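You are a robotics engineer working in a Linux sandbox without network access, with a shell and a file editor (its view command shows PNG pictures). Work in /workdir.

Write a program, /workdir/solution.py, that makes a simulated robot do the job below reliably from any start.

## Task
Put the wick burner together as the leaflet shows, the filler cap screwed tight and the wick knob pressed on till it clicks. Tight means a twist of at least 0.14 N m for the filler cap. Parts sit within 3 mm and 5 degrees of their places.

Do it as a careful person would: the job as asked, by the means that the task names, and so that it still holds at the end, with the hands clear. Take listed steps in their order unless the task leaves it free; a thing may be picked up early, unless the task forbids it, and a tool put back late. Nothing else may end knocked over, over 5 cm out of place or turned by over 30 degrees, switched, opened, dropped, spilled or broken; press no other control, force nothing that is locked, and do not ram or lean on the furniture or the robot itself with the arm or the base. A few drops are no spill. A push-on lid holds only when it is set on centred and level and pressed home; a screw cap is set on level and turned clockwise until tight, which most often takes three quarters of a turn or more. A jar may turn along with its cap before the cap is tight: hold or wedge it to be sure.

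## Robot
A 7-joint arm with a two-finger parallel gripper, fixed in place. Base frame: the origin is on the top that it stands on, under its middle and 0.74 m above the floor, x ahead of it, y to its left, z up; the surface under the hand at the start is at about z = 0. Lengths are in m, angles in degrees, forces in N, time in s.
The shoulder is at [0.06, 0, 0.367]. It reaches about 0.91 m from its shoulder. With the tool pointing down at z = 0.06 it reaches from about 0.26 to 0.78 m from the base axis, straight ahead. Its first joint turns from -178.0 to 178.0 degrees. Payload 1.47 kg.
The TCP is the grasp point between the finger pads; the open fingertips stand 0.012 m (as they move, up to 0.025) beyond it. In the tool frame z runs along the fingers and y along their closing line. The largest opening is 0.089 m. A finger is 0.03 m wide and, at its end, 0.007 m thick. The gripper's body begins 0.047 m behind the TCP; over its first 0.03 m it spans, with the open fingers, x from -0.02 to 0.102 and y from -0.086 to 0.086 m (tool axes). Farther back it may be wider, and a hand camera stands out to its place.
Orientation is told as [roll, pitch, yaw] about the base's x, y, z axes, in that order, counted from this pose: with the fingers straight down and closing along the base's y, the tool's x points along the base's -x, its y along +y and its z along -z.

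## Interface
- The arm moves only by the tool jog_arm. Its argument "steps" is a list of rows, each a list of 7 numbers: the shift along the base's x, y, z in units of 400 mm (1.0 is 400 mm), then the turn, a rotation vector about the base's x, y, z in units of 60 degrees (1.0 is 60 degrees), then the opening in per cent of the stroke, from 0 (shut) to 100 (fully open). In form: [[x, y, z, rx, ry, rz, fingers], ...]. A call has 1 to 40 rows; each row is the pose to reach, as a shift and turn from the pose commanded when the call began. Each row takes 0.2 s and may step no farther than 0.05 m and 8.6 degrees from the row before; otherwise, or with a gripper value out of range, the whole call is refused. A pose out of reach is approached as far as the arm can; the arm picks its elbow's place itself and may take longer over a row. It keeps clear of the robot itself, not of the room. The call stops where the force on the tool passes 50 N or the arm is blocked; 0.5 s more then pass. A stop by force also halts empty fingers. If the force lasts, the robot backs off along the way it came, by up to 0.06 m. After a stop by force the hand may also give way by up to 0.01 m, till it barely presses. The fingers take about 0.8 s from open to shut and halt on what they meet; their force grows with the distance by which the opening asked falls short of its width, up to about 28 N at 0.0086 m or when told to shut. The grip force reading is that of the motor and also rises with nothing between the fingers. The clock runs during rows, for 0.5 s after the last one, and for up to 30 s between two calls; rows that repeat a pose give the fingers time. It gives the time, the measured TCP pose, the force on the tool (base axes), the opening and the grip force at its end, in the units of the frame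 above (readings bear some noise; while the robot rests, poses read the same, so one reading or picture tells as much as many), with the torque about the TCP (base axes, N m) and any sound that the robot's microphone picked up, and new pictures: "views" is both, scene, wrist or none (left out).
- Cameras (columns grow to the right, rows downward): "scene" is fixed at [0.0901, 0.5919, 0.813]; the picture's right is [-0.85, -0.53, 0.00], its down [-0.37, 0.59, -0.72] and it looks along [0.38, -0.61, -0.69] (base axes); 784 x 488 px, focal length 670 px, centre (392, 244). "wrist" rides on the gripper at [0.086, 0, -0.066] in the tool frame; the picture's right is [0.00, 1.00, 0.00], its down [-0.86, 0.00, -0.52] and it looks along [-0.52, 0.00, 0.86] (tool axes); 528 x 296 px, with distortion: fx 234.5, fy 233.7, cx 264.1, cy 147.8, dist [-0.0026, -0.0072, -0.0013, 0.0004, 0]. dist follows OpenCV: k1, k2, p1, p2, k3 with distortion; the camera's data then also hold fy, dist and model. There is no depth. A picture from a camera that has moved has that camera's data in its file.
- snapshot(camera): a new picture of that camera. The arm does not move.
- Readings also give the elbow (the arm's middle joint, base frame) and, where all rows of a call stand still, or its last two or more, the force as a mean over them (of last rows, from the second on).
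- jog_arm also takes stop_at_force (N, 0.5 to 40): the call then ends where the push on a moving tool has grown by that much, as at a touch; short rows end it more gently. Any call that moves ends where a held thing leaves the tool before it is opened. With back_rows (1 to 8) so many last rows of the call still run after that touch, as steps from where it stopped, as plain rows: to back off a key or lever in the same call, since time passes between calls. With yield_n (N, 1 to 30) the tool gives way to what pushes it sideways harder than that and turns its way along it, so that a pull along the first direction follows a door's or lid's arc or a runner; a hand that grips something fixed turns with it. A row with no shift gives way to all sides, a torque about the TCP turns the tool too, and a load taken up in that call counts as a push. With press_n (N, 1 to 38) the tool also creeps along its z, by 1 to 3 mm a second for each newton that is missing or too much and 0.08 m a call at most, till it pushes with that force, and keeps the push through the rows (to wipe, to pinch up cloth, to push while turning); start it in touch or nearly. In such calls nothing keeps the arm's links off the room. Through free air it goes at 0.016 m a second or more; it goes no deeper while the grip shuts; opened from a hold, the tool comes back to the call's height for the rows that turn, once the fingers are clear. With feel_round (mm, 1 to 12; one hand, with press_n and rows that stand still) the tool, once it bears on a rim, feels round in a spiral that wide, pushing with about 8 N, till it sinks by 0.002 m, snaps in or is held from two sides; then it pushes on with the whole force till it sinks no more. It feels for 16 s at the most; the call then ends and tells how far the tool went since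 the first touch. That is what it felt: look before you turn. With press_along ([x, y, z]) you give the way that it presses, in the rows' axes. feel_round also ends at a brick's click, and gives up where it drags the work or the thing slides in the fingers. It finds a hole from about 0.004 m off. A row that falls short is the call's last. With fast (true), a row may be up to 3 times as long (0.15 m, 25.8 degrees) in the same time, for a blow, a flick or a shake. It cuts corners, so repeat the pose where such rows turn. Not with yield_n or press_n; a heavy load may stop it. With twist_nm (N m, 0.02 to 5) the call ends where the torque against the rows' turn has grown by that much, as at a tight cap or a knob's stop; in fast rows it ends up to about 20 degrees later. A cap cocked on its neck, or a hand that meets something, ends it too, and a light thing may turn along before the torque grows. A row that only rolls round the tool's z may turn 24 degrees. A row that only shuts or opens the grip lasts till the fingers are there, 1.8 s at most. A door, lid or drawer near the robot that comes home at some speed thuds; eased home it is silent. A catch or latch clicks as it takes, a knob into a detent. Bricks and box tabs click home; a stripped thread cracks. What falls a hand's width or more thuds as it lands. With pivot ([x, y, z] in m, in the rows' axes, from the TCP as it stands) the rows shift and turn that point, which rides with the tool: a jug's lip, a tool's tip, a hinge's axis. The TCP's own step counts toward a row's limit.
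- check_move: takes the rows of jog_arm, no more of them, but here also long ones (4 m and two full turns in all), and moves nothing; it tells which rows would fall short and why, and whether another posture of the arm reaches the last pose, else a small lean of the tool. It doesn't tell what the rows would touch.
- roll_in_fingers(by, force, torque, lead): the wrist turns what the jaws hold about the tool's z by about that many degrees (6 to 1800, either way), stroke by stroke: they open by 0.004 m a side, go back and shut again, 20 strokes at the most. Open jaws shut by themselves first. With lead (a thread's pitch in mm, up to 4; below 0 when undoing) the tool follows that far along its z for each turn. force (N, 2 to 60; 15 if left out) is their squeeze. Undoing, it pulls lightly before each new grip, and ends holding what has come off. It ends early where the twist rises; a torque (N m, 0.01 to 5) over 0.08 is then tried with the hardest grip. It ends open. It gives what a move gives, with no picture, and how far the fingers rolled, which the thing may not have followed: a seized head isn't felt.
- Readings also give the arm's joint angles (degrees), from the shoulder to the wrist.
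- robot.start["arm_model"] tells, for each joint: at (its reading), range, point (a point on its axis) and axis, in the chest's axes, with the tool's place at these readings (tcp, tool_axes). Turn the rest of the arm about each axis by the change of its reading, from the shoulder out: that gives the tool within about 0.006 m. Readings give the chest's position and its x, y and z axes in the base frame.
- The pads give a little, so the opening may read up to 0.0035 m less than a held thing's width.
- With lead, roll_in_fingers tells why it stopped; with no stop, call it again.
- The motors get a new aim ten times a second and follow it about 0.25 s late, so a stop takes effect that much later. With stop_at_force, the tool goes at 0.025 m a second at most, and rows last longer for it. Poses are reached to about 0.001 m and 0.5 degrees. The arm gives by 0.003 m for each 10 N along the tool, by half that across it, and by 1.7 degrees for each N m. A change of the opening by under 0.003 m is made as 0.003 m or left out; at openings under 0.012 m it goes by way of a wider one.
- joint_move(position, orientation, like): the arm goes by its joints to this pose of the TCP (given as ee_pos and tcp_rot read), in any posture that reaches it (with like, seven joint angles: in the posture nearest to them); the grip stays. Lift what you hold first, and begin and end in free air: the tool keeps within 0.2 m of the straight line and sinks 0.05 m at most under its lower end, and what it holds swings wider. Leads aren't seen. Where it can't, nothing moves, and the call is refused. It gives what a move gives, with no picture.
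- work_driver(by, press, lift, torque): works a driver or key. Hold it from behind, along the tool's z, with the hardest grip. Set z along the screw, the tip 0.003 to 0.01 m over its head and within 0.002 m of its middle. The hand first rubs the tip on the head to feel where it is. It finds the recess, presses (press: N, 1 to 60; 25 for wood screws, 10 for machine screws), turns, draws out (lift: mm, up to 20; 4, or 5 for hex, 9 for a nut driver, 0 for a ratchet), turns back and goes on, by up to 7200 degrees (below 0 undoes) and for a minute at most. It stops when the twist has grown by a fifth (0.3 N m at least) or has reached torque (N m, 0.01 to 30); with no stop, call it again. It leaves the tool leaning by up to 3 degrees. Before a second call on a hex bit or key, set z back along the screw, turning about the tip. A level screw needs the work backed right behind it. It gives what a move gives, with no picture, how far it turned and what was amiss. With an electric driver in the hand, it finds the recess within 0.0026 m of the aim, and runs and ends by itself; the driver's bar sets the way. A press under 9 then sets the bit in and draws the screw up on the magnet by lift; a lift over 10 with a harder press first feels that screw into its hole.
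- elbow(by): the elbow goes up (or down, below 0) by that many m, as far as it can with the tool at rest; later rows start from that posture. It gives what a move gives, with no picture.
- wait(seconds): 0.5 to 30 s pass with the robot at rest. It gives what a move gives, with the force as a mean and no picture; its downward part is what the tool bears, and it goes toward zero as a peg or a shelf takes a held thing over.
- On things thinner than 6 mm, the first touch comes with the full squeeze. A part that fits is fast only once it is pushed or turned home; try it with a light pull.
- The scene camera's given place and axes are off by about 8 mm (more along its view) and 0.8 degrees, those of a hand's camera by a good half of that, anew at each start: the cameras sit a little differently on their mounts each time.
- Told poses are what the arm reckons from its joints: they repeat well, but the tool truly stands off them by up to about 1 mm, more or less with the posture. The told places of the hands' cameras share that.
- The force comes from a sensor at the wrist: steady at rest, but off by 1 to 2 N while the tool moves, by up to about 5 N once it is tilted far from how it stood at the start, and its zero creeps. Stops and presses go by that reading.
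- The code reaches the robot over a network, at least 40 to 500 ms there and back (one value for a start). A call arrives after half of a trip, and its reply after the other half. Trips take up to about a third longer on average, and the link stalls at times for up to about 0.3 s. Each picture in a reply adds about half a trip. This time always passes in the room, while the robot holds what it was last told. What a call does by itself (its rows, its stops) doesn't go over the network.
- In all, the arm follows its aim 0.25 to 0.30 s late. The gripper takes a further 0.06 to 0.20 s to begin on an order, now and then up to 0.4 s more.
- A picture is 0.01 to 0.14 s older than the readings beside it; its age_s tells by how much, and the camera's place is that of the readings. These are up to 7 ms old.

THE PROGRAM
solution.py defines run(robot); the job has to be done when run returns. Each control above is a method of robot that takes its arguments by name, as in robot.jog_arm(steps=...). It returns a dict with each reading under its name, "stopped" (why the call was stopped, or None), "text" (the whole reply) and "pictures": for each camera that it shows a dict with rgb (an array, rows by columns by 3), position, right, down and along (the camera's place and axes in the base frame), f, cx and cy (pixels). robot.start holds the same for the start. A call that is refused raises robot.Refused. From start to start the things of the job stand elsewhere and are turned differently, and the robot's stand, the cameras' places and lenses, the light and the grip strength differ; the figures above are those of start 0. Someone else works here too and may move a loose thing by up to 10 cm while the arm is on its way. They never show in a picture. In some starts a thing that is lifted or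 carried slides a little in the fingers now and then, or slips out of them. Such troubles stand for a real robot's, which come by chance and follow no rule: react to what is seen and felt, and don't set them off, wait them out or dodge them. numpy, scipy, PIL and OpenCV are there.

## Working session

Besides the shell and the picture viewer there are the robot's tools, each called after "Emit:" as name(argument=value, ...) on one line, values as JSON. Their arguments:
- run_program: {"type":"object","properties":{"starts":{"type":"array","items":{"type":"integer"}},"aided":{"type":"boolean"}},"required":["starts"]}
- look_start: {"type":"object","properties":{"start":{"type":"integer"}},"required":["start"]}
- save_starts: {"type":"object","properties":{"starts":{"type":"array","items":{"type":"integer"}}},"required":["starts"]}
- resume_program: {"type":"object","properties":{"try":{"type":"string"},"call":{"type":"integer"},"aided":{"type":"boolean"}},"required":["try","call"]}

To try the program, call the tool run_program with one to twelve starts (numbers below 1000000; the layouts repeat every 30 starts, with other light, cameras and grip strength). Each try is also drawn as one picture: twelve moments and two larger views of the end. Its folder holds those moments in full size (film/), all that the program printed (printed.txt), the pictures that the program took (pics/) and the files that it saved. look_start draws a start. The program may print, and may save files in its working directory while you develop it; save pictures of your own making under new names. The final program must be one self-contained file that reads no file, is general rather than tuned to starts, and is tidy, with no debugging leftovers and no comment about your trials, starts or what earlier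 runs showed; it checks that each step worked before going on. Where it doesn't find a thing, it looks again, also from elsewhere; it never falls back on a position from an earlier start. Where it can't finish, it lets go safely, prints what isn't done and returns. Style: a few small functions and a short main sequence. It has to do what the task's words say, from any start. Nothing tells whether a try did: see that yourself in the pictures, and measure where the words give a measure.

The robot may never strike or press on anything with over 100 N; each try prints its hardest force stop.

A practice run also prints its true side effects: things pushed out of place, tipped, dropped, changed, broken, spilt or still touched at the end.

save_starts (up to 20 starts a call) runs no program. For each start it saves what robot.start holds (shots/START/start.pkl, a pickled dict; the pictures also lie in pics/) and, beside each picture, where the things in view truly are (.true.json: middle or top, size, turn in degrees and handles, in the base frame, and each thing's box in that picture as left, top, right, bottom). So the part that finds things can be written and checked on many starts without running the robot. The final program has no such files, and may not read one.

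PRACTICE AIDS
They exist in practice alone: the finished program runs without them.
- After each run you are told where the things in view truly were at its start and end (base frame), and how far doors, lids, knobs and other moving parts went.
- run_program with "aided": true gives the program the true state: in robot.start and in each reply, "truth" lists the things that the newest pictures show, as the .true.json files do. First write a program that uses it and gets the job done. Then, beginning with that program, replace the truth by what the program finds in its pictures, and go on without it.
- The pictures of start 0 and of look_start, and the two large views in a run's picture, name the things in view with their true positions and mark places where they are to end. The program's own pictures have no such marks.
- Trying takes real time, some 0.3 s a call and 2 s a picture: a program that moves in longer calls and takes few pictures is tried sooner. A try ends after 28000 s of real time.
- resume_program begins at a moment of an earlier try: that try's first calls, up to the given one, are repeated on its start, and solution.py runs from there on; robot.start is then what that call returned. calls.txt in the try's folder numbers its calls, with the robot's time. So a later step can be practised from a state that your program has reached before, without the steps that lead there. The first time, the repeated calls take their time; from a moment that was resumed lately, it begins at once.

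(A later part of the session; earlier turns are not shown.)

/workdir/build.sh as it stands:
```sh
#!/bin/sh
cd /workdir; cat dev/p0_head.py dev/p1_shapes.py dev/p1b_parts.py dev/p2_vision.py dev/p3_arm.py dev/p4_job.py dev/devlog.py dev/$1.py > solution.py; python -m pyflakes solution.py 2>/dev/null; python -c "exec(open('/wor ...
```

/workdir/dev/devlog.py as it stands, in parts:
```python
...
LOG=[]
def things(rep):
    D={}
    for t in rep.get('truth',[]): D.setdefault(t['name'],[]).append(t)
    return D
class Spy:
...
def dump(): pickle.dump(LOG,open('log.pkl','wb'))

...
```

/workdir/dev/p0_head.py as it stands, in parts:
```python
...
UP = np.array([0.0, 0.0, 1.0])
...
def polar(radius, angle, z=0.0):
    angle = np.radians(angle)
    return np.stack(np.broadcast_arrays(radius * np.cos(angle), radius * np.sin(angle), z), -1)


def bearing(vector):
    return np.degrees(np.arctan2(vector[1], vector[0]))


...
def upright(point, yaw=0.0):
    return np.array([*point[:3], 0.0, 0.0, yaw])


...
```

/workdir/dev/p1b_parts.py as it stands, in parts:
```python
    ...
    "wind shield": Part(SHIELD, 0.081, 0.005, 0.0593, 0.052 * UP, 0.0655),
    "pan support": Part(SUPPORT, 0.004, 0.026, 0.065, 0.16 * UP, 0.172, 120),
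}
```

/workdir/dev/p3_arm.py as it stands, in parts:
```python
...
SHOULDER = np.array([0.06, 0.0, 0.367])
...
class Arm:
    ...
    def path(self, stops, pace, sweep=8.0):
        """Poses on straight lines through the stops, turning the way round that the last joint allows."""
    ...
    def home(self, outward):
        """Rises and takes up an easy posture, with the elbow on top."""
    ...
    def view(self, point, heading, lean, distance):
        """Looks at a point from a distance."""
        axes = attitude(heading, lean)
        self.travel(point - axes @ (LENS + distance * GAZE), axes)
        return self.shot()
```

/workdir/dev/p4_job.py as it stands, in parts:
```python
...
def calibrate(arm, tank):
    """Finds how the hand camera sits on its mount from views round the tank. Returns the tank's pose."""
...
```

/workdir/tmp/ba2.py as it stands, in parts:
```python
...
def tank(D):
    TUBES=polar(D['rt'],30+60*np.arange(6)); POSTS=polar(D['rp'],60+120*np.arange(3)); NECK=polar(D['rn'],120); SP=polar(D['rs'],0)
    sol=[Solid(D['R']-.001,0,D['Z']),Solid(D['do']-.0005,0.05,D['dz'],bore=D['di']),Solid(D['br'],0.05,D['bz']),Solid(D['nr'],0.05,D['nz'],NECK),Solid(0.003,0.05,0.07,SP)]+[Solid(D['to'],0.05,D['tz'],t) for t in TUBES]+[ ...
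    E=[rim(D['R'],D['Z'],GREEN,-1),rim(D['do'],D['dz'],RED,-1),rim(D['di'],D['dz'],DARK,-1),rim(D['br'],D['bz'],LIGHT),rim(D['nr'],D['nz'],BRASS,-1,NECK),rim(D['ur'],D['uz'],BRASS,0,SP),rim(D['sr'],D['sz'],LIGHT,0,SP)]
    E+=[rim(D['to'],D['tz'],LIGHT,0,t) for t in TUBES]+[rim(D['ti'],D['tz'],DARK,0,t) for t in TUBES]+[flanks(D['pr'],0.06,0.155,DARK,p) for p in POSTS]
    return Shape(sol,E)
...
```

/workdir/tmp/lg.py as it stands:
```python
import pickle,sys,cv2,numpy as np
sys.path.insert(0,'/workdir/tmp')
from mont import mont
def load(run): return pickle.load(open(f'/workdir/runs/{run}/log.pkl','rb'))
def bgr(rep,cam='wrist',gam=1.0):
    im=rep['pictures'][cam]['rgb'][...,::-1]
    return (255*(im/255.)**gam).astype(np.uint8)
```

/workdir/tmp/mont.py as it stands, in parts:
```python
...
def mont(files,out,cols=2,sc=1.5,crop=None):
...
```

```bash
cd /workdir && cat dev/p4_job.py dev/devlog.py dev/e9.py dev/e8.py; cat tmp/cal.py
```

```text
# ---------------------------------------------------------------- finding

LEVEL = np.diag([0.01, 0.01, 0, 0, 0, 5])[[0, 1, 5]]
LOOSE = np.diag([0.01, 0.01, 0.01, 2, 2, 5])
SHAPES = {"tank": TANK, "wick holder": HOLDER, **{name: part.shape for name, part in PARTS.items()}}


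def spot(shape, shots, near, span, yaws=(0,)):
    """The match and the upright pose of a shape near a place."""
    _, pose = search(shape, shots, near, span, 0.002, yaws)[0]
    pose = refine(shape, pose, shots, LEVEL)
    return match(shape, pose, shots)[0], pose


def calibrate(arm, tank):
    """Finds how the hand camera sits on its mount from views round the tank. Returns the tank's pose."""
    marks = np.vstack([TUBES + 0.08 * UP, POSTS + 0.06 * UP, POSTS + 0.15 * UP])
    outward, views = bearing(tank[:3] - SHOULDER), []
    for heading, lean in ((-100, -5), (-35, 35), (0, 0), (40, 30), (110, 5)):
        shot = arm.view(tank[:3] + 0.075 * UP, outward + heading, lean, 0.25)
        _, seen = spot(TANK, [shot], tank, 0.11, [tank[5]])
        if apart(seen, tank) > 0.02:
            views = []
        tank = seen
        views.append((shot, shot.project(placed(marks, refine(TANK, tank, [shot], LOOSE)))))

    def misfit(x):
        points = placed(marks, upright([x[0], x[1], 0], x[2]))
        return np.concatenate([(shot.project(points, x[3:]) - pixels).ravel() for shot, pixels in views]
                              + [x[3:6] / 0.003, x[6:] / 0.2])

    fit = least_squares(misfit, np.r_[tank[[0, 1, 5]], arm.mount])
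    arm.mount[:] = fit.x[3:]
    print("calibrated", len(views), fit.x, np.abs(fit.fun[:-6]).max()) #DBG
    return upright([*fit.x[:2], 0], fit.x[2])


# ---------------------------------------------------------------- choosing how to hold

def obstacles(poses, but):
    return [s._replace(at=placed(s.at, pose), z1=s.z1 + pose[2])
            for name, pose in poses.items() if name != but for s in SHAPES[name].solids]


def clearance(points, solids):
    """The least distance from the points to the solids, taken as reaching down to the table."""
    least = 0.02
    for s in solids:
        low = points[points[:, 2] < s.z1 + least]
        radius, above = apart(low, s.at), low[:, 2] - s.z1
        beside = np.maximum(radius - s.r, s.bore - radius) if s.bore else radius - s.r
        least = np.min(np.maximum(beside, above), initial=least)
    return least


def choose(arm, options, gap, solids, hover):
    """The hand pose with the least lean and the most room among those that the arm reaches."""
    hand = np.vstack([box_points(box, 0.006) for box in finger_boxes(gap)] + [box_points(box, 0.01) for box in BODY])
    ranked = []
    for tcp, axes in options:
        twist = abs(wrap(heading_of(axes) - outward_of(tcp, axes)))
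        if twist < 155 and 0.2 < np.linalg.norm(tcp - 0.27 * axes[:, 2] - SHOULDER) < 0.725:
            points = tcp + hand @ axes.T
            room = clearance(points, [s for s in solids if apart(s.at, tcp) < s.r + 0.3])
            if room > 0 and points[:, 2].min() > 0:
                ranked.append((np.degrees(np.arccos(min(1, -axes[2, 2]))) + 0.03 * twist + 0.05 / (room + 0.001), tcp, axes, room))
    for n, (cost, tcp, axes, room) in enumerate(sorted(ranked, key=lambda entry: entry[0])):
        if arm.reaches(arm.route(tcp + hover * UP, axes) + [(tcp - 0.003 * UP, axes)]):
            print("   chose #%d of %d heading %.0f (outward %.0f) lean %.0f room %.1f" % (n, len(ranked), heading_of(axes), outward_of(tcp, axes), np.degrees(np.arcsin(axes[2, 0])), room * 1e3)) #DBG
            return tcp, axes
    raise Trouble("the hand cannot get there")


def grips(part, pose):
    """The hand poses that would grip a part."""
    for around in pose[5] + np.arange(0, 360, part.step):
        for heading in (around - 90, around + 90) if part.wall else (around,):
            for lean in (0, 8, -8, 16, 24, 32, 40, 48, 56, 64):
                axes, slope = attitude(heading, lean), np.sin(np.radians(lean))
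                ends = polar(part.wall, around, part.tip) + polar(0.012 * slope, heading, 0.015 * abs(slope))
                yield pose[:3] + ends - fingertip(part.width) * axes[:, 2], axes


def in_hand(arm, pose):
    """A pose in the tool frame."""
    return np.r_[(pose[:3] - arm.tcp) @ arm.axes, angles(arm.axes.T @ turn(pose[3:]))]


def carried(arm, hold):
    """The pose in the base frame of what the hand holds."""
    return np.r_[arm.tcp + arm.axes @ hold[:3], angles(arm.axes @ turn(hold[3:]))]


def hand_for(hold, pose):
    """The hand pose that puts what it holds at a pose."""
    axes = turn(pose[3:]) @ turn(hold[3:]).T
    return pose[:3] - axes @ hold[:3], axes


# ---------------------------------------------------------------- the steps

HOVER = 0.08


def pick(arm, poses, name):
    """Grips and lifts a part. Returns its pose in the hand."""
    part = PARTS[name]
    arm.opening = part.width + 0.010
    for _ in range(3):
        expected = poses[name]
        tcp, axes = choose(arm, grips(part, expected), arm.opening, obstacles(poses, name), HOVER)
        arm.travel(tcp + HOVER * UP, axes)
        arm.robot.tag = name + " look" #DBG
        score, poses[name] = spot(part.shape, [arm.shot()], expected, 0.012, [expected[5]])
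        report(arm, name, poses[name], "look %.2f" % score) #DBG
        if apart(poses[name], expected) < 0.008:
            break
    tcp = tcp + poses[name][:3] - expected[:3]
    arm.move(tcp + 0.035 * UP, axes)
    if not arm.move(tcp, axes, pace=0.004, rest=1, stop_at_force=4):
        raise Trouble("the fingers met something")
    hold = in_hand(arm, poses[name])
    hold[1] = np.sign(hold[1]) * part.wall
    arm.set_opening(0)
    print("   gap", arm.gap, arm.reply["force"]) #DBG
    if abs(arm.gap - part.width) > 0.004:
        raise Trouble("the grip missed")
    arm.move(tcp + 0.03 * UP, axes, pace=0.008)
    arm.move(tcp + HOVER * UP, axes)
    return hold


def look_at_hold(arm, part, hold, shot):
    x, z = arm.axes[:, 0], arm.axes[:, 2]
    freedom = np.array([[*0.002 * x, 0, 0, 0], [*0.001 * z, 0, 0, 0], [*0.0005 * arm.axes[:, 1], 0, 0, 0]])
    if part.step == 120:
        pose = refine(part.shape, carried(arm, hold), [shot], LOOSE, (12, 8, 6, 4, 2.5, 1.5, 1.5))
    else:
        pose = refine(part.shape, carried(arm, hold), [shot], freedom)
    return match(part.shape, pose, [shot])[0], in_hand(arm, pose)


def seat_of(part, tank, yaw):
    return upright(placed(part.seat, tank), tank[5] + yaw)


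def place(arm, poses, name, hold):
    part = PARTS[name]
    yaws = range(0, 360, part.step)
    options = [hand_for(hold, seat_of(part, poses["tank"], yaw)) for yaw in yaws]
    rise = part.entry - part.seat[2]
    tcp, axes = choose(arm, options, part.width + 0.006, obstacles(poses, name), rise + HOVER)
    yaw = next(yaw for yaw, option in zip(yaws, options) if option[0] is tcp)
    arm.travel(tcp + (rise + HOVER) * UP, axes)
    for height in (HOVER, 0.012):
        tcp, axes = hand_for(hold, seat_of(part, poses["tank"], yaw))
        arm.move(tcp + (rise + height) * UP, axes, pace=0.015, rest=1)
        arm.robot.tag = name + " held" #DBG
        shot = arm.shot()
        score, new = look_at_hold(arm, part, hold, shot)
        print("   hold %.2f" % score, (new - hold)[:3] * 1e3, "F", arm.reply["force"], arm.reply["ft_torque"]) #DBG
        report(arm, name, carried(arm, hold), "by grip") #DBG
        report(arm, name, carried(arm, new), "by sight") #DBG
        shot.hide(part.shape, carried(arm, new))
        if part.step == 120:
            hold = new
        tank = refine(TANK, poses["tank"], [shot], LEVEL)
        print("   tank %.2f" % match(TANK, tank, [shot])[0], (tank - poses["tank"]) * [1e3, 1e3, 1e3, 1, 1, 1]) #DBG
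    tcp, axes = hand_for(hold, seat_of(part, poses["tank"], yaw))
    arm.move(tcp + (rise + 0.003) * UP, axes, pace=0.004, rest=1)
    arm.robot.verbose = True #DBG
    arm.move(tcp - 0.008 * UP, axes, pace=0.001, stop_at_force=4)
    print("   foot at", carried(arm, hold)[2], "seat", part.seat[2]) #DBG
    if carried(arm, hold)[2] > part.seat[2] + 0.004:
        arm.stay(3, press_n=8, press_along=[0, 0, -1], feel_round=4)
        print("   foot at", carried(arm, hold)[2], "seat", part.seat[2]) #DBG
    arm.shot() #DBG
    report(arm, name, carried(arm, hold), "seated") #DBG
    poses[name] = seat_of(part, poses["tank"], yaw)


def release(arm, part):
    arm.set_opening(part.width + 0.006)
    arm.robot.verbose = False #DBG
    arm.move(arm.tcp + 0.03 * UP, pace=0.008)
    arm.move(arm.tcp + HOVER * UP)


import pickle
LOG=[]
def things(rep):
    D={}
    for t in rep.get('truth',[]): D.setdefault(t['name'],[]).append(t)
    return D
class Spy:
    def __init__(s,robot): s._r=robot; s.start=robot.start; s.Refused=robot.Refused; s.last=s.seen=robot.start; s.tag=''; s.n=0; s.verbose=False
    def __getattr__(s,name):
        f=getattr(s._r,name)
        def g(**kw):
            rep=f(**kw); s.n+=1
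            if name=='snapshot':
                s.seen=rep
                LOG.append((s.tag,dict(s.last,pictures=rep['pictures'],truth=rep.get('truth'),call=s.n)))
            elif name!='check_move':
                s.last=rep
                extra=[l for l in rep['text'].split('\n') if l.split(':')[0] not in ('time_s','ee_pos','tcp_rot','force','ft_torque','finger_gap','grip_force','joint angles','elbow','chest position','chest axes','mean force',"joints allow a turn about the tool's z of")]
                if s.verbose or extra: print('  #%d %s t=%.0f'%(s.n,name[:4],rep['time_s']),rep['ee_pos'],rep['tcp_rot'],'F',rep['force'],'T',rep['ft_torque'],'gap',rep['finger_gap'],rep['grip_force'],{k:v for k,v in kw.items() if k!='steps'} or '',extra or '')
            return rep
        return g
def dump(): pickle.dump(LOG,open('log.pkl','wb'))

np.set_printoptions(suppress=True,linewidth=200,precision=4)
TRUE={'tank':'stove tank','narrow sleeve':'narrow burner sleeve','wide sleeve':'wide burner sleeve',**{f'wick {k}':'stove wick' for k in range(1,7)}}
def report(arm,name,pose,what):
    rep=arm.robot.seen
    ts=[t for t in rep.get('truth') or [] if t['name']==TRUE.get(name,name)]
    if not ts: print('   ',name,what,pose); return
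    t=min(ts,key=lambda t:apart(t['centre'],pose))
    print('   ',name,what,pose[:3],'true-est mm',((np.r_[t['centre'][:2],t['foot_top_z'][0]]-pose[:3])*1e3).round(1),'tilt',t['tilt'],'yaw',t['yaw'],pose[3:].round(1))
def truth_poses(rep):
    T=things(rep); poses={}
    for n in SHAPES:
        if n[:5]=='wick ' and n[5].isdigit(): continue
        t=T[TRUE.get(n,n)][0]; poses[n]=upright([*t['centre'][:2],0],t['yaw']+{'tank':-90,'pan support':30}.get(n,0))
    for k,h in enumerate(HOLES): poses[f'wick {k+1}']=upright(placed(h,poses['wick holder']))
    return poses
def run(robot):
    robot=Spy(robot); arm=Arm(robot); arm.opening=0; robot.verbose=True
    def st():
        arm.shot(); T=things(robot.seen); print('      ',T['stove tank'][0]['yaw'],T['stove tank'][0]['centre'],T['pan support'][0]['foot_top_z'])
    try:
        st(); arm.set_opening(0.032); st()
        tcp=arm.tcp
        for j in range(1,8):
            arm.move(tcp+0.005*j*UP); st()
    finally: dump()
def run(robot):
    robot=Spy(robot); arm=Arm(robot); robot.verbose=True
    tank=upright([0.5008,-0.1097,0],80.65); neck=placed(NECK,tank); out=tank[5]+120
    cap=upright(neck+0.059*UP)
    try:
        arm.opening=0.037
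        tcp=neck+(0.063+fingertip(0.03))*UP
        h0,h1=out+90,out-20
        arm.travel(tcp+0.03*UP,attitude(h0))
        for k in range(12):
            arm.move(tcp,attitude(h0),pace=0.004,rest=1,stop_at_force=4)
            arm.set_opening(0)
            for j in range(1,5):
                ok=arm.move(arm.tcp,attitude(h0+(h1-h0)*j/4),twist_nm=0.16,press_n=4)
                if not ok: break
            arm.shot(); report(arm,'filler cap',cap,'stroke')
            if not ok: arm.reply=robot.wait(seconds=1); print(arm.reply['text'])
            arm.set_opening(0.037)
            arm.move(tcp+0.008*UP); 
            if not ok: break
            arm.move(tcp+0.008*UP,attitude(h0))
    finally: dump()
import sys; sys.path.insert(0,'/workdir/tmp')
from lg import *
for f in ('p0_head','p1_shapes','p1b_parts','p2_vision','p3_arm'): exec(open(f'/workdir/dev/{f}.py').read())
def axes_of(r): return Rotation.from_euler("xyz", r["tcp_rot"], degrees=True).as_matrix() @ np.diag([-1, 1, -1])
def mkshot(r,mount): return Shot(r['pictures']['wrist'],mount,[np.array(r['ee_pos'])+box_points(b,1)@axes_of(r).T for b in finger_boxes(r['finger_gap'])])
def tr(r,n): return [x for x in r['truth'] if x['name']==n]
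def show(shape,pose,shot,sc=3,half=None,gam=0.7,tr=True):
    im=cv2.resize((255*(shot.data['rgb'][...,::-1]/255.)**gam).astype(np.uint8),None,fx=sc,fy=sc,interpolation=cv2.INTER_CUBIC)
    pts,n,t=outline(shape,pose,shot); u=shot.project(placed(pts,pose))
    im[cv2.resize(shot.free,None,fx=sc,fy=sc,interpolation=cv2.INTER_NEAREST)==0,0]=160
    for q in (u+0.5)*sc-0.5: cv2.circle(im,(int(round(q[0])),int(round(q[1]))),1,(0,0,255),-1)
    if tr:
        for q in (trace(shape,pose,shot,1.5)[2]+0.5)*sc-0.5: cv2.circle(im,(int(round(q[0])),int(round(q[1]))),1,(0,255,0),-1)
    if half:
        c=np.clip(((u.min(0)+u.max(0))/2).astype(int),half,np.array(shot.free.shape[::-1])-half); im=im[max(0,(c[1]-half)*sc):(c[1]+half)*sc,max(0,(c[0]-half)*sc):(c[0]+half)*sc]
    return im
FLAT=[[.01,0,0,0,0,0],[0,.01,0,0,0,0],[0,0,0,0,0,5]]
FREE=np.diag([.01,.01,.01,2,2,5])
np.set_printoptions(suppress=True,linewidth=200,precision=4)
if __name__=='__main__':
  import time
  for run in ('008_start0','008_start17'):
    L=load(run); rs=[r for t,r in L if t in('tank','first')]
    mount=np.zeros(6); shots=[mkshot(r,mount) for r in rs]; P=[]
    for r,s in zip(rs,shots):
        t=tr(r,'stove tank')[0]; t0=time.time()
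        sc,p=search(TANK,[s],np.r_[t['centre'][:2],0],0.03,0.002,[t['yaw']-90])[0]
        p=refine(TANK,p,[s],FREE); P.append(p)
        print(t['centre'],t['yaw']-90,round(sc,2),p,match(TANK,p,[s]),round(time.time()-t0,2))
    pts=np.vstack([TUBES+0.08*UP,POSTS+0.06*UP,POSTS+0.15*UP])
    for use in ([0,1,2,3,4],[1,2,3,4]):
        f=lambda x:np.concatenate([(shots[i].project(placed(pts,upright([x[0],x[1],0],x[2])),x[3:])-shots[i].project(placed(pts,P[i]),np.zeros(6))).ravel() for i in use])
        o=least_squares(f,np.r_[P[-1][[0,1,5]],np.zeros(6)]); print(o.x,np.abs(o.fun).max())
        mount[:]=o.x[3:]; p=refine(TANK,upright([*o.x[:2],0],o.x[2]),[shots[i] for i in use],FLAT,(1.5,1.5),True); print('   ',p,mount,[match(TANK,p,[s])[0].round(2) for s in shots])
```

```bash
cd /workdir && ls runs runs/008_start0 start0/pics tmp && cat tmp/lg.py tmp/mont.py && python - <<'E'
import pickle,json
s=pickle.load(open('shots/3/start.pkl','rb'))
print(s.keys())
print(s['text'])
for k,v in s['pictures'].items(): print(k,{a:b for a,b in v.items() if a!='rgb'})
import glob
for f in glob.glob('shots/3/pics/*.true.json'):
    for t in json.load(open(f)): print(t)
E
```

```text
runs:
002_start1
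004_start0
005_start0
006_start0
007_start17
008_start0
008_start17
009_start0
010_start0
011_start0
012_start0
013_start0
014_start0
015_start0
016_start0
017_start0

runs/008_start0:
calls.txt
film
film.png
log.pkl
pics
printed.txt
solution.py

start0/pics:
000_scene.json
000_scene.png
000_wrist.json
000_wrist.png

tmp:
a.png
ba1.py
ba2.py
ba3.py
cal.py
dims.py
fitlib.py
hand.py
lg.py
mont.py
pl.py
sheet.py
sheet0.png
sheet1.png
sheet2.png
sheet3.png
sheet4.png
t1.py
import pickle,sys,cv2,numpy as np
sys.path.insert(0,'/workdir/tmp')
from mont import mont
def load(run): return pickle.load(open(f'/workdir/runs/{run}/log.pkl','rb'))
def bgr(rep,cam='wrist',gam=1.0):
    im=rep['pictures'][cam]['rgb'][...,::-1]
    return (255*(im/255.)**gam).astype(np.uint8)
import cv2,sys,numpy as np
def mont(files,out,cols=2,sc=1.5,crop=None):
    ims=[]
    for f in files:
        im=cv2.imread(f) if isinstance(f,str) else f
        if crop: im=im[crop[1]:crop[3],crop[0]:crop[2]]
        im=cv2.resize(im,None,fx=sc,fy=sc,interpolation=cv2.INTER_CUBIC)
        if isinstance(f,str): cv2.putText(im,f.split('/')[-1][:-4],(3,14),0,0.5,(0,255,255),1)
        ims.append(im)
    h=max(i.shape[0] for i in ims); w=max(i.shape[1] for i in ims)
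    ims=[cv2.copyMakeBorder(i,0,h-i.shape[0],0,w-i.shape[1],0) for i in ims]
    while len(ims)%cols: ims.append(np.zeros_like(ims[0]))
    cv2.imwrite(out,np.vstack([np.hstack(ims[i:i+cols]) for i in range(0,len(ims),cols)]))
if __name__=='__main__':
    mont(sys.argv[3:],'/workdir/tmp/a.png',int(sys.argv[1]),float(sys.argv[2]))
dict_keys(['stopped', 'text', 'time_s', 'ee_pos', 'tcp_rot', 'force', 'ft_torque', 'finger_gap', 'grip_force', 'joint angles', 'elbow', 'chest position', 'chest axes', 'pictures', 'arm_model'])
time_s: 0.0
ee_pos: [0.3733, 0.2554, 0.2807]
tcp_rot: [-0.1, -0.2, 0.2]
force: [0.0, 0.0, 0.0]
ft_torque: [0.0, 0.0, 0.0]
finger_gap: 0.0887
grip_force: 0.0
joint angles: [37.0, -9.3, 2.2, 135.0, 0.2, 54.2, -141.2]
elbow: [0.0619, 0.004, 0.6648]
chest position: [-0.0003, 0.0001, 0.3669]
chest axes: [[1.0, 0.0, 0.0], [0.0, 1.0, 0.0], [0.0, 0.0, 1.0]]
scene {'position': array([1.1217, 0.2791, 0.8792]), 'right': array([-0.5113,  0.8594,  0.    ]), 'down': array([ 0.6487,  0.386 , -0.6559]), 'along': array([-0.5636, -0.3354, -0.7549]), 'f': 654.2, 'cx': 392.0, 'cy': 244.0, 'age_s': 0.077}
wrist {'position': array([0.287 , 0.2545, 0.3467]), 'right': array([-0.0048,  1.    , -0.0011]), 'down': array([0.8547, 0.0047, 0.5191]), 'along': array([ 0.5191,  0.0016, -0.8547]), 'f': 234.5, 'cx': 264.1, 'cy': 147.8, 'fy': 233.7, 'dist': array([-0.0026, -0.0072, -0.0013,  0.0004,  0.    ]), 'model': 'radial', 'age_s': 0.033}
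time_s
things
time_s
things
```

View /workdir/start0/pics/000_scene.png

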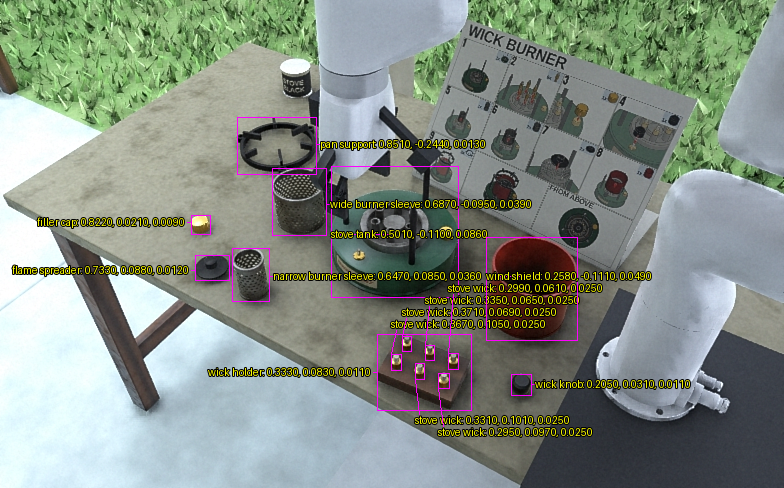

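```bash
cd /workdir && python - <<'E'
import sys; sys.path.insert(0,'tmp')
from mont import mont
import glob,cv2,pickle
ims=[]
for k in range(30):
    s=pickle.load(open(f'shots/{k}/start.pkl','rb')); im=s['pictures']['scene']['rgb'][...,::-1].copy()
    cv2.putText(im,str(k),(5,40),0,1.4,(0,255,255),3); ims.append(im)
mont(ims[:15],'tmp/s0.png',3,0.62); mont(ims[15:],'tmp/s1.png',3,0.62)
E
python - <<'E'
import json,glob,numpy as np
for k in range(30):
    T={}
    for f in glob.glob(f'/workdir/shots/{k}/pics/*.true.json'):
        for t in json.load(open(f))['things']: T[t['name']]=t
    tk=T['stove tank']; c=np.array(tk['centre'][:2]); a=np.radians(tk['yaw']-180)
    R=np.array([[np.cos(a),np.sin(a)],[-np.sin(a),np.cos(a)]])
    print(k,'tank',c,round(tk['yaw']),' '.join('%s(%.2f,%.2f)'%(n.split()[0][:4]+n.split()[-1][:3],*(R@(np.array(t['centre'][:2])-c))) for n,t in sorted(T.items()) if n not in('stove wick','stove tank')))
print(T['wick knob'])
E
```

```text
0 tank [ 0.501 -0.11 ] 171 fillcap(0.30,0.18) flamspr(0.20,0.23) narrsle(0.11,0.22) pansup(0.37,-0.08) wickhol(-0.20,0.16) wickkno(-0.31,0.09) widesle(0.18,0.04) windshi(-0.24,-0.04)
1 tank [ 0.513 -0.093] 179 fillcap(0.22,0.10) flamspr(0.19,0.19) narrsle(0.05,0.18) pansup(0.35,-0.08) wickhol(-0.22,0.13) wickkno(-0.28,0.02) widesle(0.17,0.01) windshi(-0.23,-0.08)
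2 tank [ 0.494 -0.067] -179 fillcap(0.36,0.08) flamspr(0.25,0.15) narrsle(0.19,0.05) pansup(0.36,-0.10) wickhol(-0.19,0.15) wickkno(-0.29,-0.01) widesle(0.17,-0.07) windshi(-0.19,-0.04)
3 tank [ 0.5   -0.033] 170 fillcap(0.27,0.05) flamspr(0.23,0.17) narrsle(0.14,0.15) pansup(0.38,-0.07) wickhol(-0.21,0.03) wickkno(-0.32,0.05) widesle(0.22,-0.06) windshi(-0.19,-0.20)
4 tank [ 0.505 -0.038] 180 fillcap(0.30,0.04) flamspr(0.28,0.12) narrsle(0.18,0.07) pansup(0.36,-0.13) wickhol(-0.19,0.03) wickkno(-0.31,0.08) widesle(0.18,-0.08) windshi(-0.21,-0.13)
5 tank [ 0.506 -0.112] -172 fillcap(0.33,0.14) flamspr(0.25,0.12) leaflea(-0.18,-0.29) narrsle(0.10,0.18) pansup(0.36,-0.07) wickhol(-0.20,0.15) widesle(0.20,-0.08) windshi(-0.24,-0.05)
6 tank [ 0.287 -0.402] 135 fillcap(0.38,0.07) flamspr(0.28,0.05) narrsle(0.13,0.17) pansup(0.35,-0.12) wickhol(-0.20,0.11) wickkno(-0.30,0.04) widesle(0.18,-0.04) windshi(-0.19,-0.03)
7 tank [ 0.507 -0.041] -172 fillcap(0.32,-0.10) flamspr(0.22,0.10) narrsle(0.20,0.02) pansup(0.33,-0.24) wickhol(-0.20,0.08) wickkno(-0.33,-0.02) widesle(0.18,-0.08) windshi(-0.24,-0.09)
8 tank [ 0.51  -0.084] 179 fillcap(0.34,0.16) flamspr(0.24,0.15) leaflea(-0.15,-0.30) narrsle(0.16,0.15) pansup(0.33,-0.12) wickkno(-0.36,-0.01) widesle(0.17,-0.00) windshi(-0.21,-0.07)
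9 tank [ 0.496 -0.108] 174 fillcap(0.23,0.25) flamspr(0.13,0.22) narrsle(0.03,0.19) pansup(0.35,-0.08) wickhol(-0.21,0.09) wickkno(-0.35,0.04) widesle(0.18,0.03) windshi(-0.22,-0.07)
10 tank [ 0.493 -0.059] 175 fillcap(0.39,0.12) flamspr(0.27,0.09) leaflea(-0.12,-0.30) narrsle(0.16,0.16) pansup(0.38,-0.07) wickhol(-0.22,0.09) wickkno(-0.33,-0.05) widesle(0.19,-0.03) windshi(-0.19,-0.11)
11 tank [ 0.507 -0.087] 178 fillcap(0.33,0.20) flamspr(0.25,0.15) narrsle(0.05,0.16) pansup(0.38,-0.04) wickhol(-0.20,0.14) wickkno(-0.24,0.03) widesle(0.18,-0.06) windshi(-0.21,-0.12)
12 tank [ 0.532 -0.161] 136 fillcap(0.23,-0.03) flamspr(0.18,0.13) leaflea(-0.03,-0.37) narrsle(0.17,0.03) pansup(0.37,-0.20) wickkno(-0.19,0.15) widesle(0.18,-0.12) windshi(-0.22,-0.14)
13 tank [0.456 0.26 ] 179 fillcap(0.28,0.02) flamspr(0.26,0.14) leaflea(-0.06,-0.33) narrsle(0.11,0.18) pansup(0.28,-0.17) wickkno(-0.23,0.18) widesle(0.19,-0.01) windshi(-0.21,-0.10)
14 tank [ 0.503 -0.087] 177 fillcap(0.26,0.17) flamspr(0.16,0.19) narrsle(0.19,0.10) pansup(0.36,-0.09) wickhol(-0.21,0.16) wickkno(-0.25,0.07) widesle(0.18,-0.02) windshi(-0.25,-0.05)
15 tank [ 0.516 -0.029] -179 fillcap(0.31,0.09) flamspr(0.19,0.11) leaflea(-0.06,-0.35) narrsle(0.15,0.00) pansup(0.33,-0.16) wickhol(-0.23,0.10) wickkno(-0.36,0.06) widesle(0.17,-0.11) windshi(-0.26,-0.12)
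16 tank [ 0.501 -0.061] 177 fillcap(0.39,0.05) flamspr(0.25,0.16) leaflea(-0.09,-0.35) narrsle(0.16,0.08) pansup(0.26,-0.18) wickhol(-0.20,0.09) wickkno(-0.23,-0.02) widesle(0.18,-0.02) windshi(-0.23,-0.14)
17 tank [ 0.494 -0.041] 177 fillcap(0.29,0.09) flamspr(0.22,0.13) leaflea(-0.04,-0.36) narrsle(0.17,0.03) pansup(0.39,-0.10) wickhol(-0.20,0.08) wickkno(-0.34,-0.01) widesle(0.18,-0.08) windshi(-0.22,-0.11)
18 tank [ 0.503 -0.095] -180 fillcap(0.32,0.10) flamspr(0.29,0.03) narrsle(0.17,0.11) pansup(0.28,-0.16) wickhol(-0.21,0.12) wickkno(-0.33,-0.01) widesle(0.18,0.01) windshi(-0.22,-0.02)
19 tank [ 0.501 -0.05 ] -174 fillcap(0.36,-0.09) flamspr(0.27,0.07) narrsle(0.19,0.07) pansup(0.29,-0.23) wickhol(-0.20,0.07) wickkno(-0.30,0.12) widesle(0.20,-0.07) windshi(-0.23,-0.09)
20 tank [ 0.502 -0.063] -175 fillcap(0.35,0.05) flamspr(0.27,0.12) leaflea(-0.21,-0.26) narrsle(0.18,0.12) pansup(0.36,-0.13) wickhol(-0.20,0.11) wickkno(-0.33,0.11) widesle(0.19,-0.08) windshi(-0.22,-0.04)
21 tank [ 0.513 -0.089] -178 fillcap(0.36,0.10) flamspr(0.26,0.13) leaflea(-0.15,-0.27) narrsle(0.07,0.17) pansup(0.35,-0.13) wickhol(-0.17,0.19) wickkno(-0.31,0.11) widesle(0.18,-0.03) windshi(-0.24,-0.01)
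22 tank [0.375 0.323] -135 fillcap(0.25,0.10) flamspr(0.23,-0.10) leaflea(-0.15,-0.39) narrsle(0.18,0.01) pansup(0.36,-0.19) wickhol(-0.20,0.06) wickkno(-0.35,-0.07) widesle(0.11,-0.18) windshi(-0.23,-0.10)
23 tank [ 0.506 -0.071] -177 fillcap(0.29,0.15) flamspr(0.26,0.07) narrsle(0.16,0.07) pansup(0.33,-0.15) wickhol(-0.19,0.08) wickkno(-0.33,0.12) widesle(0.18,-0.04) windshi(-0.21,-0.07)
24 tank [ 0.298 -0.421] 131 fillcap(0.33,0.09) flamspr(0.27,0.17) leaflea(-0.12,-0.31) narrsle(0.09,0.19) pansup(0.34,-0.05) wickkno(-0.33,0.05) widesle(0.18,-0.00) windshi(-0.23,-0.08)
25 tank [ 0.51  -0.058] -176 fillcap(0.28,-0.04) flamspr(0.26,0.12) leaflea(-0.07,-0.30) narrsle(0.20,0.05) pansup(0.33,-0.19) wickhol(-0.21,0.06) wickkno(-0.31,0.18) widesle(0.19,-0.05) windshi(-0.21,-0.08)
26 tank [ 0.505 -0.047] -177 fillcap(0.23,0.05) flamspr(0.17,0.12) leaflea(-0.09,-0.34) narrsle(0.16,0.03) pansup(0.35,-0.20) wickhol(-0.20,0.12) wickkno(-0.31,0.06) widesle(0.17,-0.07) windshi(-0.22,-0.06)
27 tank [0.494 0.059] -176 fillcap(0.38,0.08) flamspr(0.27,0.02) leaflea(-0.05,-0.30) narrsle(0.19,0.11) pansup(0.38,-0.16) wickhol(-0.20,0.07) wickkno(-0.21,0.16) widesle(0.22,-0.08) windshi(-0.23,-0.09)
28 tank [ 0.502 -0.097] -175 fillcap(0.31,0.08) flamspr(0.24,0.17) narrsle(0.12,0.15) pansup(0.35,-0.12) wickhol(-0.09,0.20) wickkno(-0.23,0.19) widesle(0.18,-0.02) windshi(-0.24,-0.03)
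29 tank [ 0.3   -0.393] 132 fillcap(0.38,0.08) flamspr(0.26,0.13) narrsle(0.18,0.01) pansup(0.36,-0.11) wickhol(-0.20,0.08) wickkno(-0.33,-0.00) widesle(0.19,-0.13) windshi(-0.20,-0.06)
{'name': 'wick knob', 'centre': [0.078, -0.15, 0.011], 'size': [0.026, 0.026, 0.021], 'yaw': 145.0, 'tilt': 0, 'foot_top_z': [0.0, 0.021], 'box': [483, 198, 494, 209]}
```

View /workdir/tmp/s0.png

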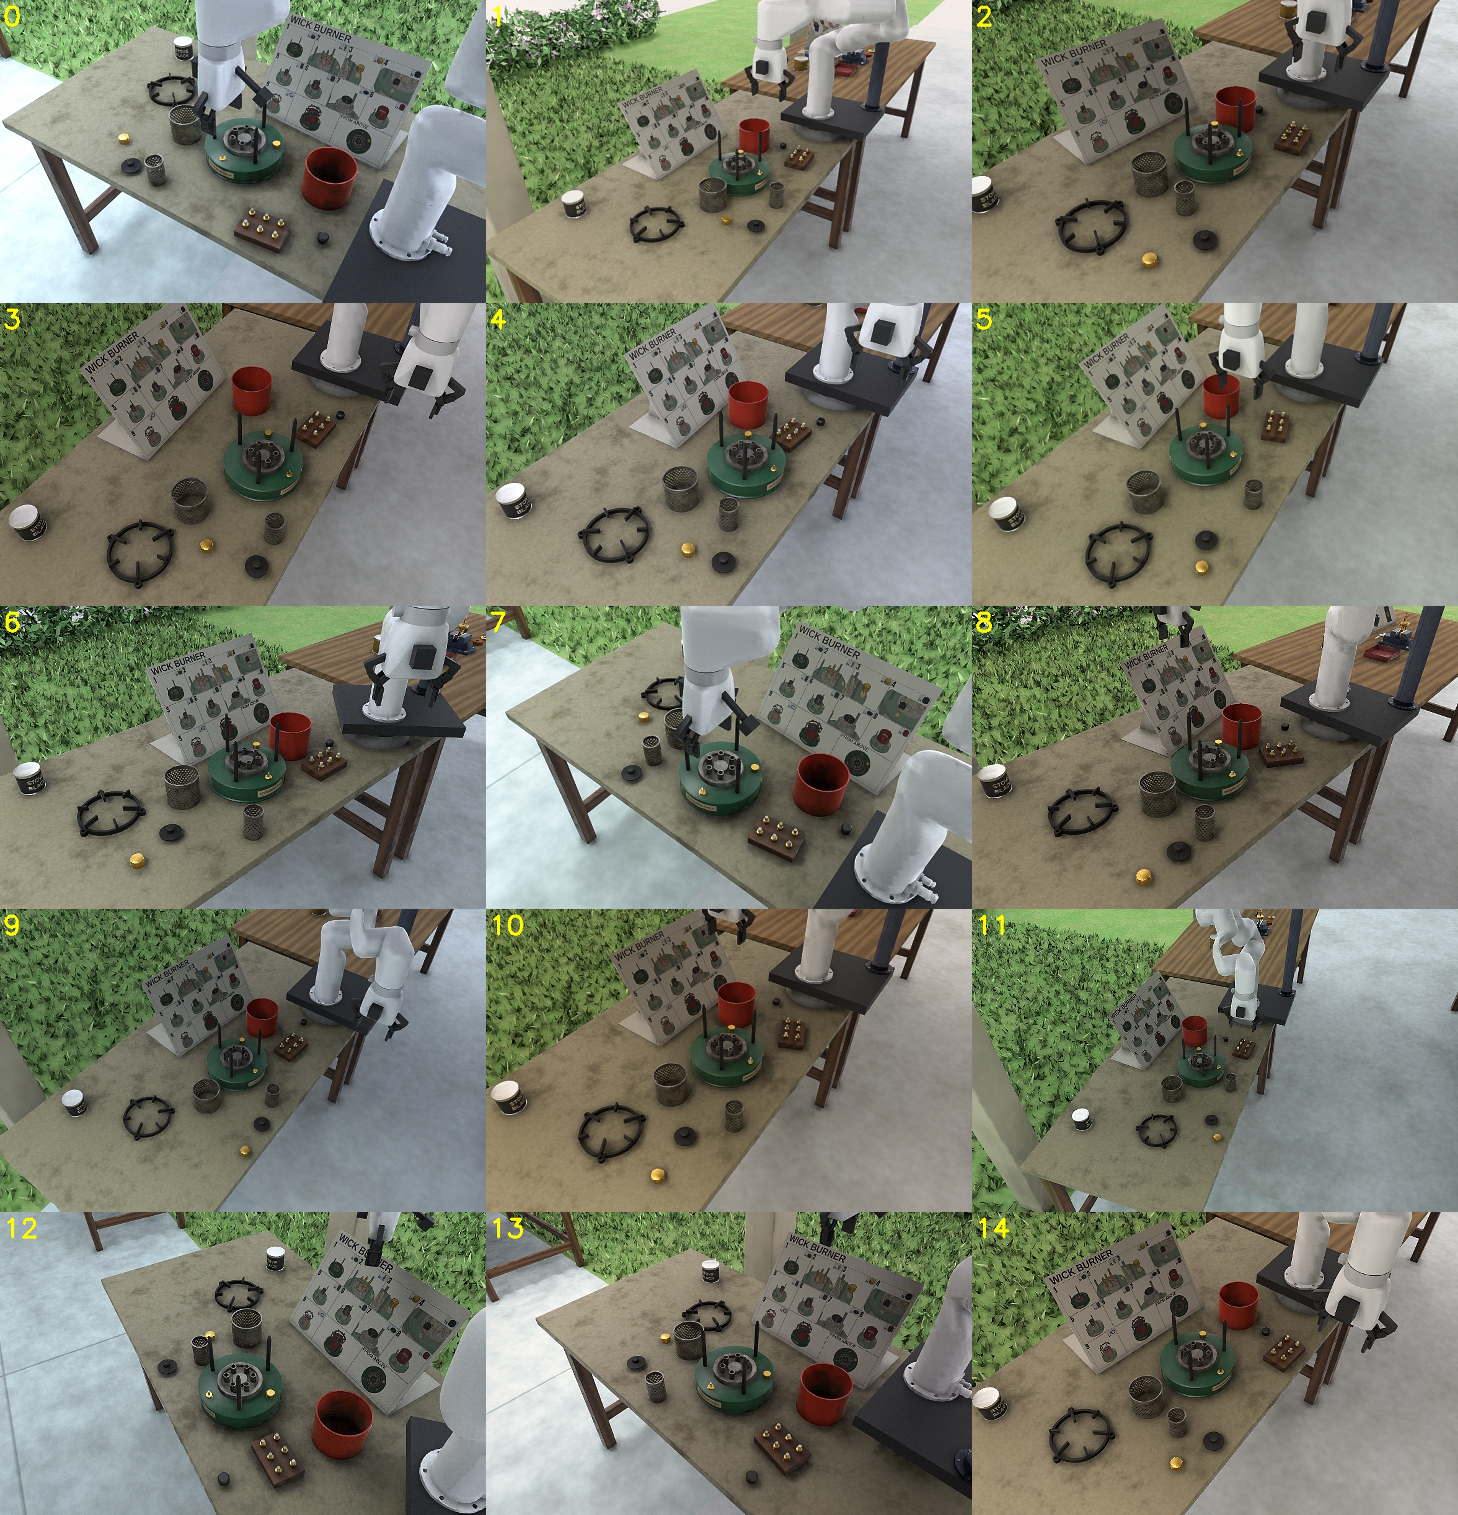

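View /workdir/tmp/s1.png

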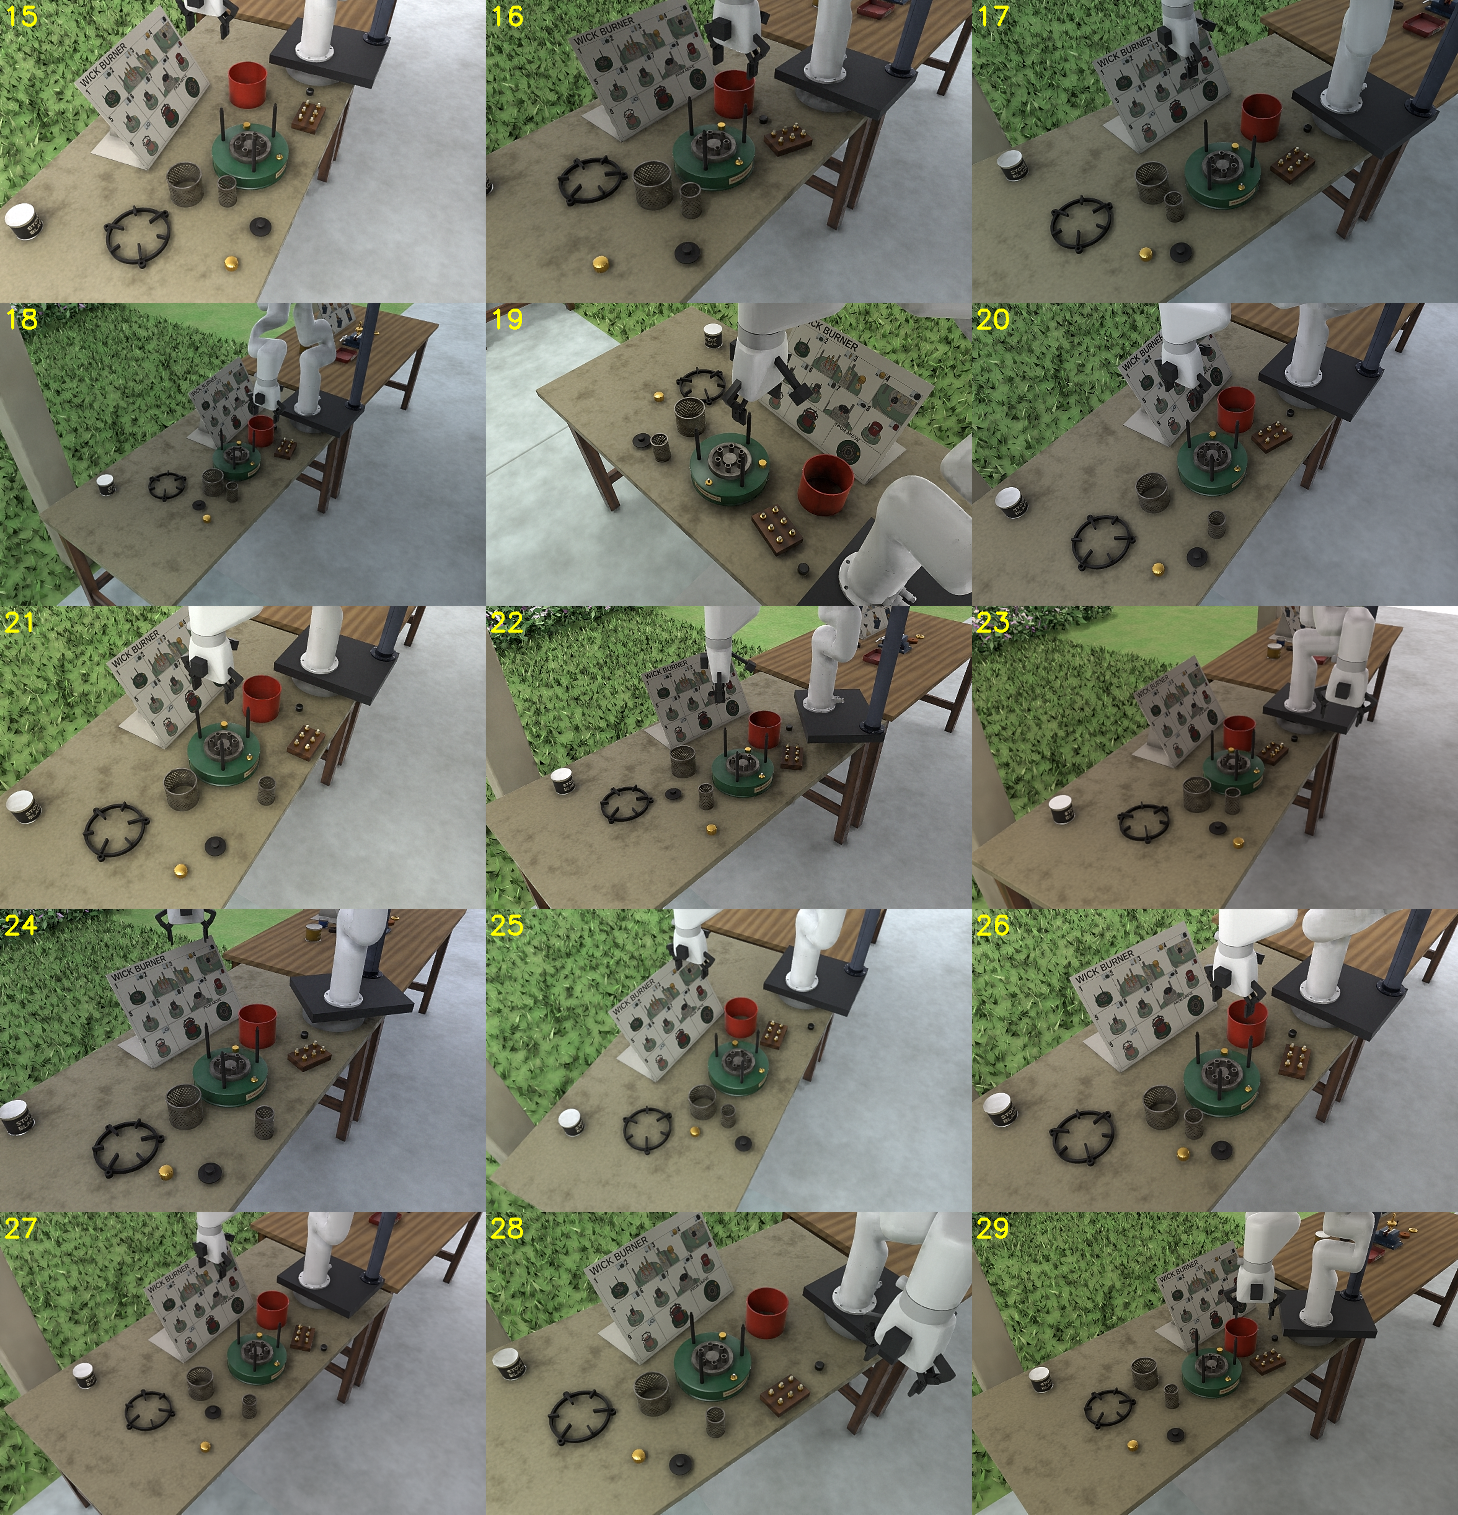

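```bash
cd /workdir && sed -i 's/Part(SUPPORT, 0.004, 0.026, 0.065,/Part(SUPPORT, 0.004, 0.026, 0.0627,/' dev/p1b_parts.py && cat > dev/e10.py <<'E'
def run(robot):
    robot=Spy(robot); arm=Arm(robot); arm.opening=0
    LOG.append(('start',robot.start))
    try:
        t=things(robot.start)['stove tank'][0]; tank=upright([*t['centre'][:2],0],t['yaw']-90)
        out=bearing(tank[:3]-SHOULDER)
        arm.home(out)
        robot.tag='first'; arm.view(tank[:3]+0.06*UP,out,10,0.33)
        robot.tag='tank'; tank=calibrate(arm,tank)
        LOG.append(('mount',arm.mount.copy()))
        out=bearing(tank[:3]-SHOULDER)
        robot.tag='survey'
        for d,h,lean in ((-0.22,75,15),(-0.24,0,5),(0.0,0,25),(0.25,0,35),(0.2,-60,22)):
            arm.view(tank[:3]+polar(d,out),out+h,lean,0.45)
            print(d,h,lean,arm.reply['ee_pos'],arm.reply['joint angles'])
        robot.tag='scene'; robot.snapshot(camera='scene')
    finally: dump()
E
./build.sh e10
```

```text
(no output)
```

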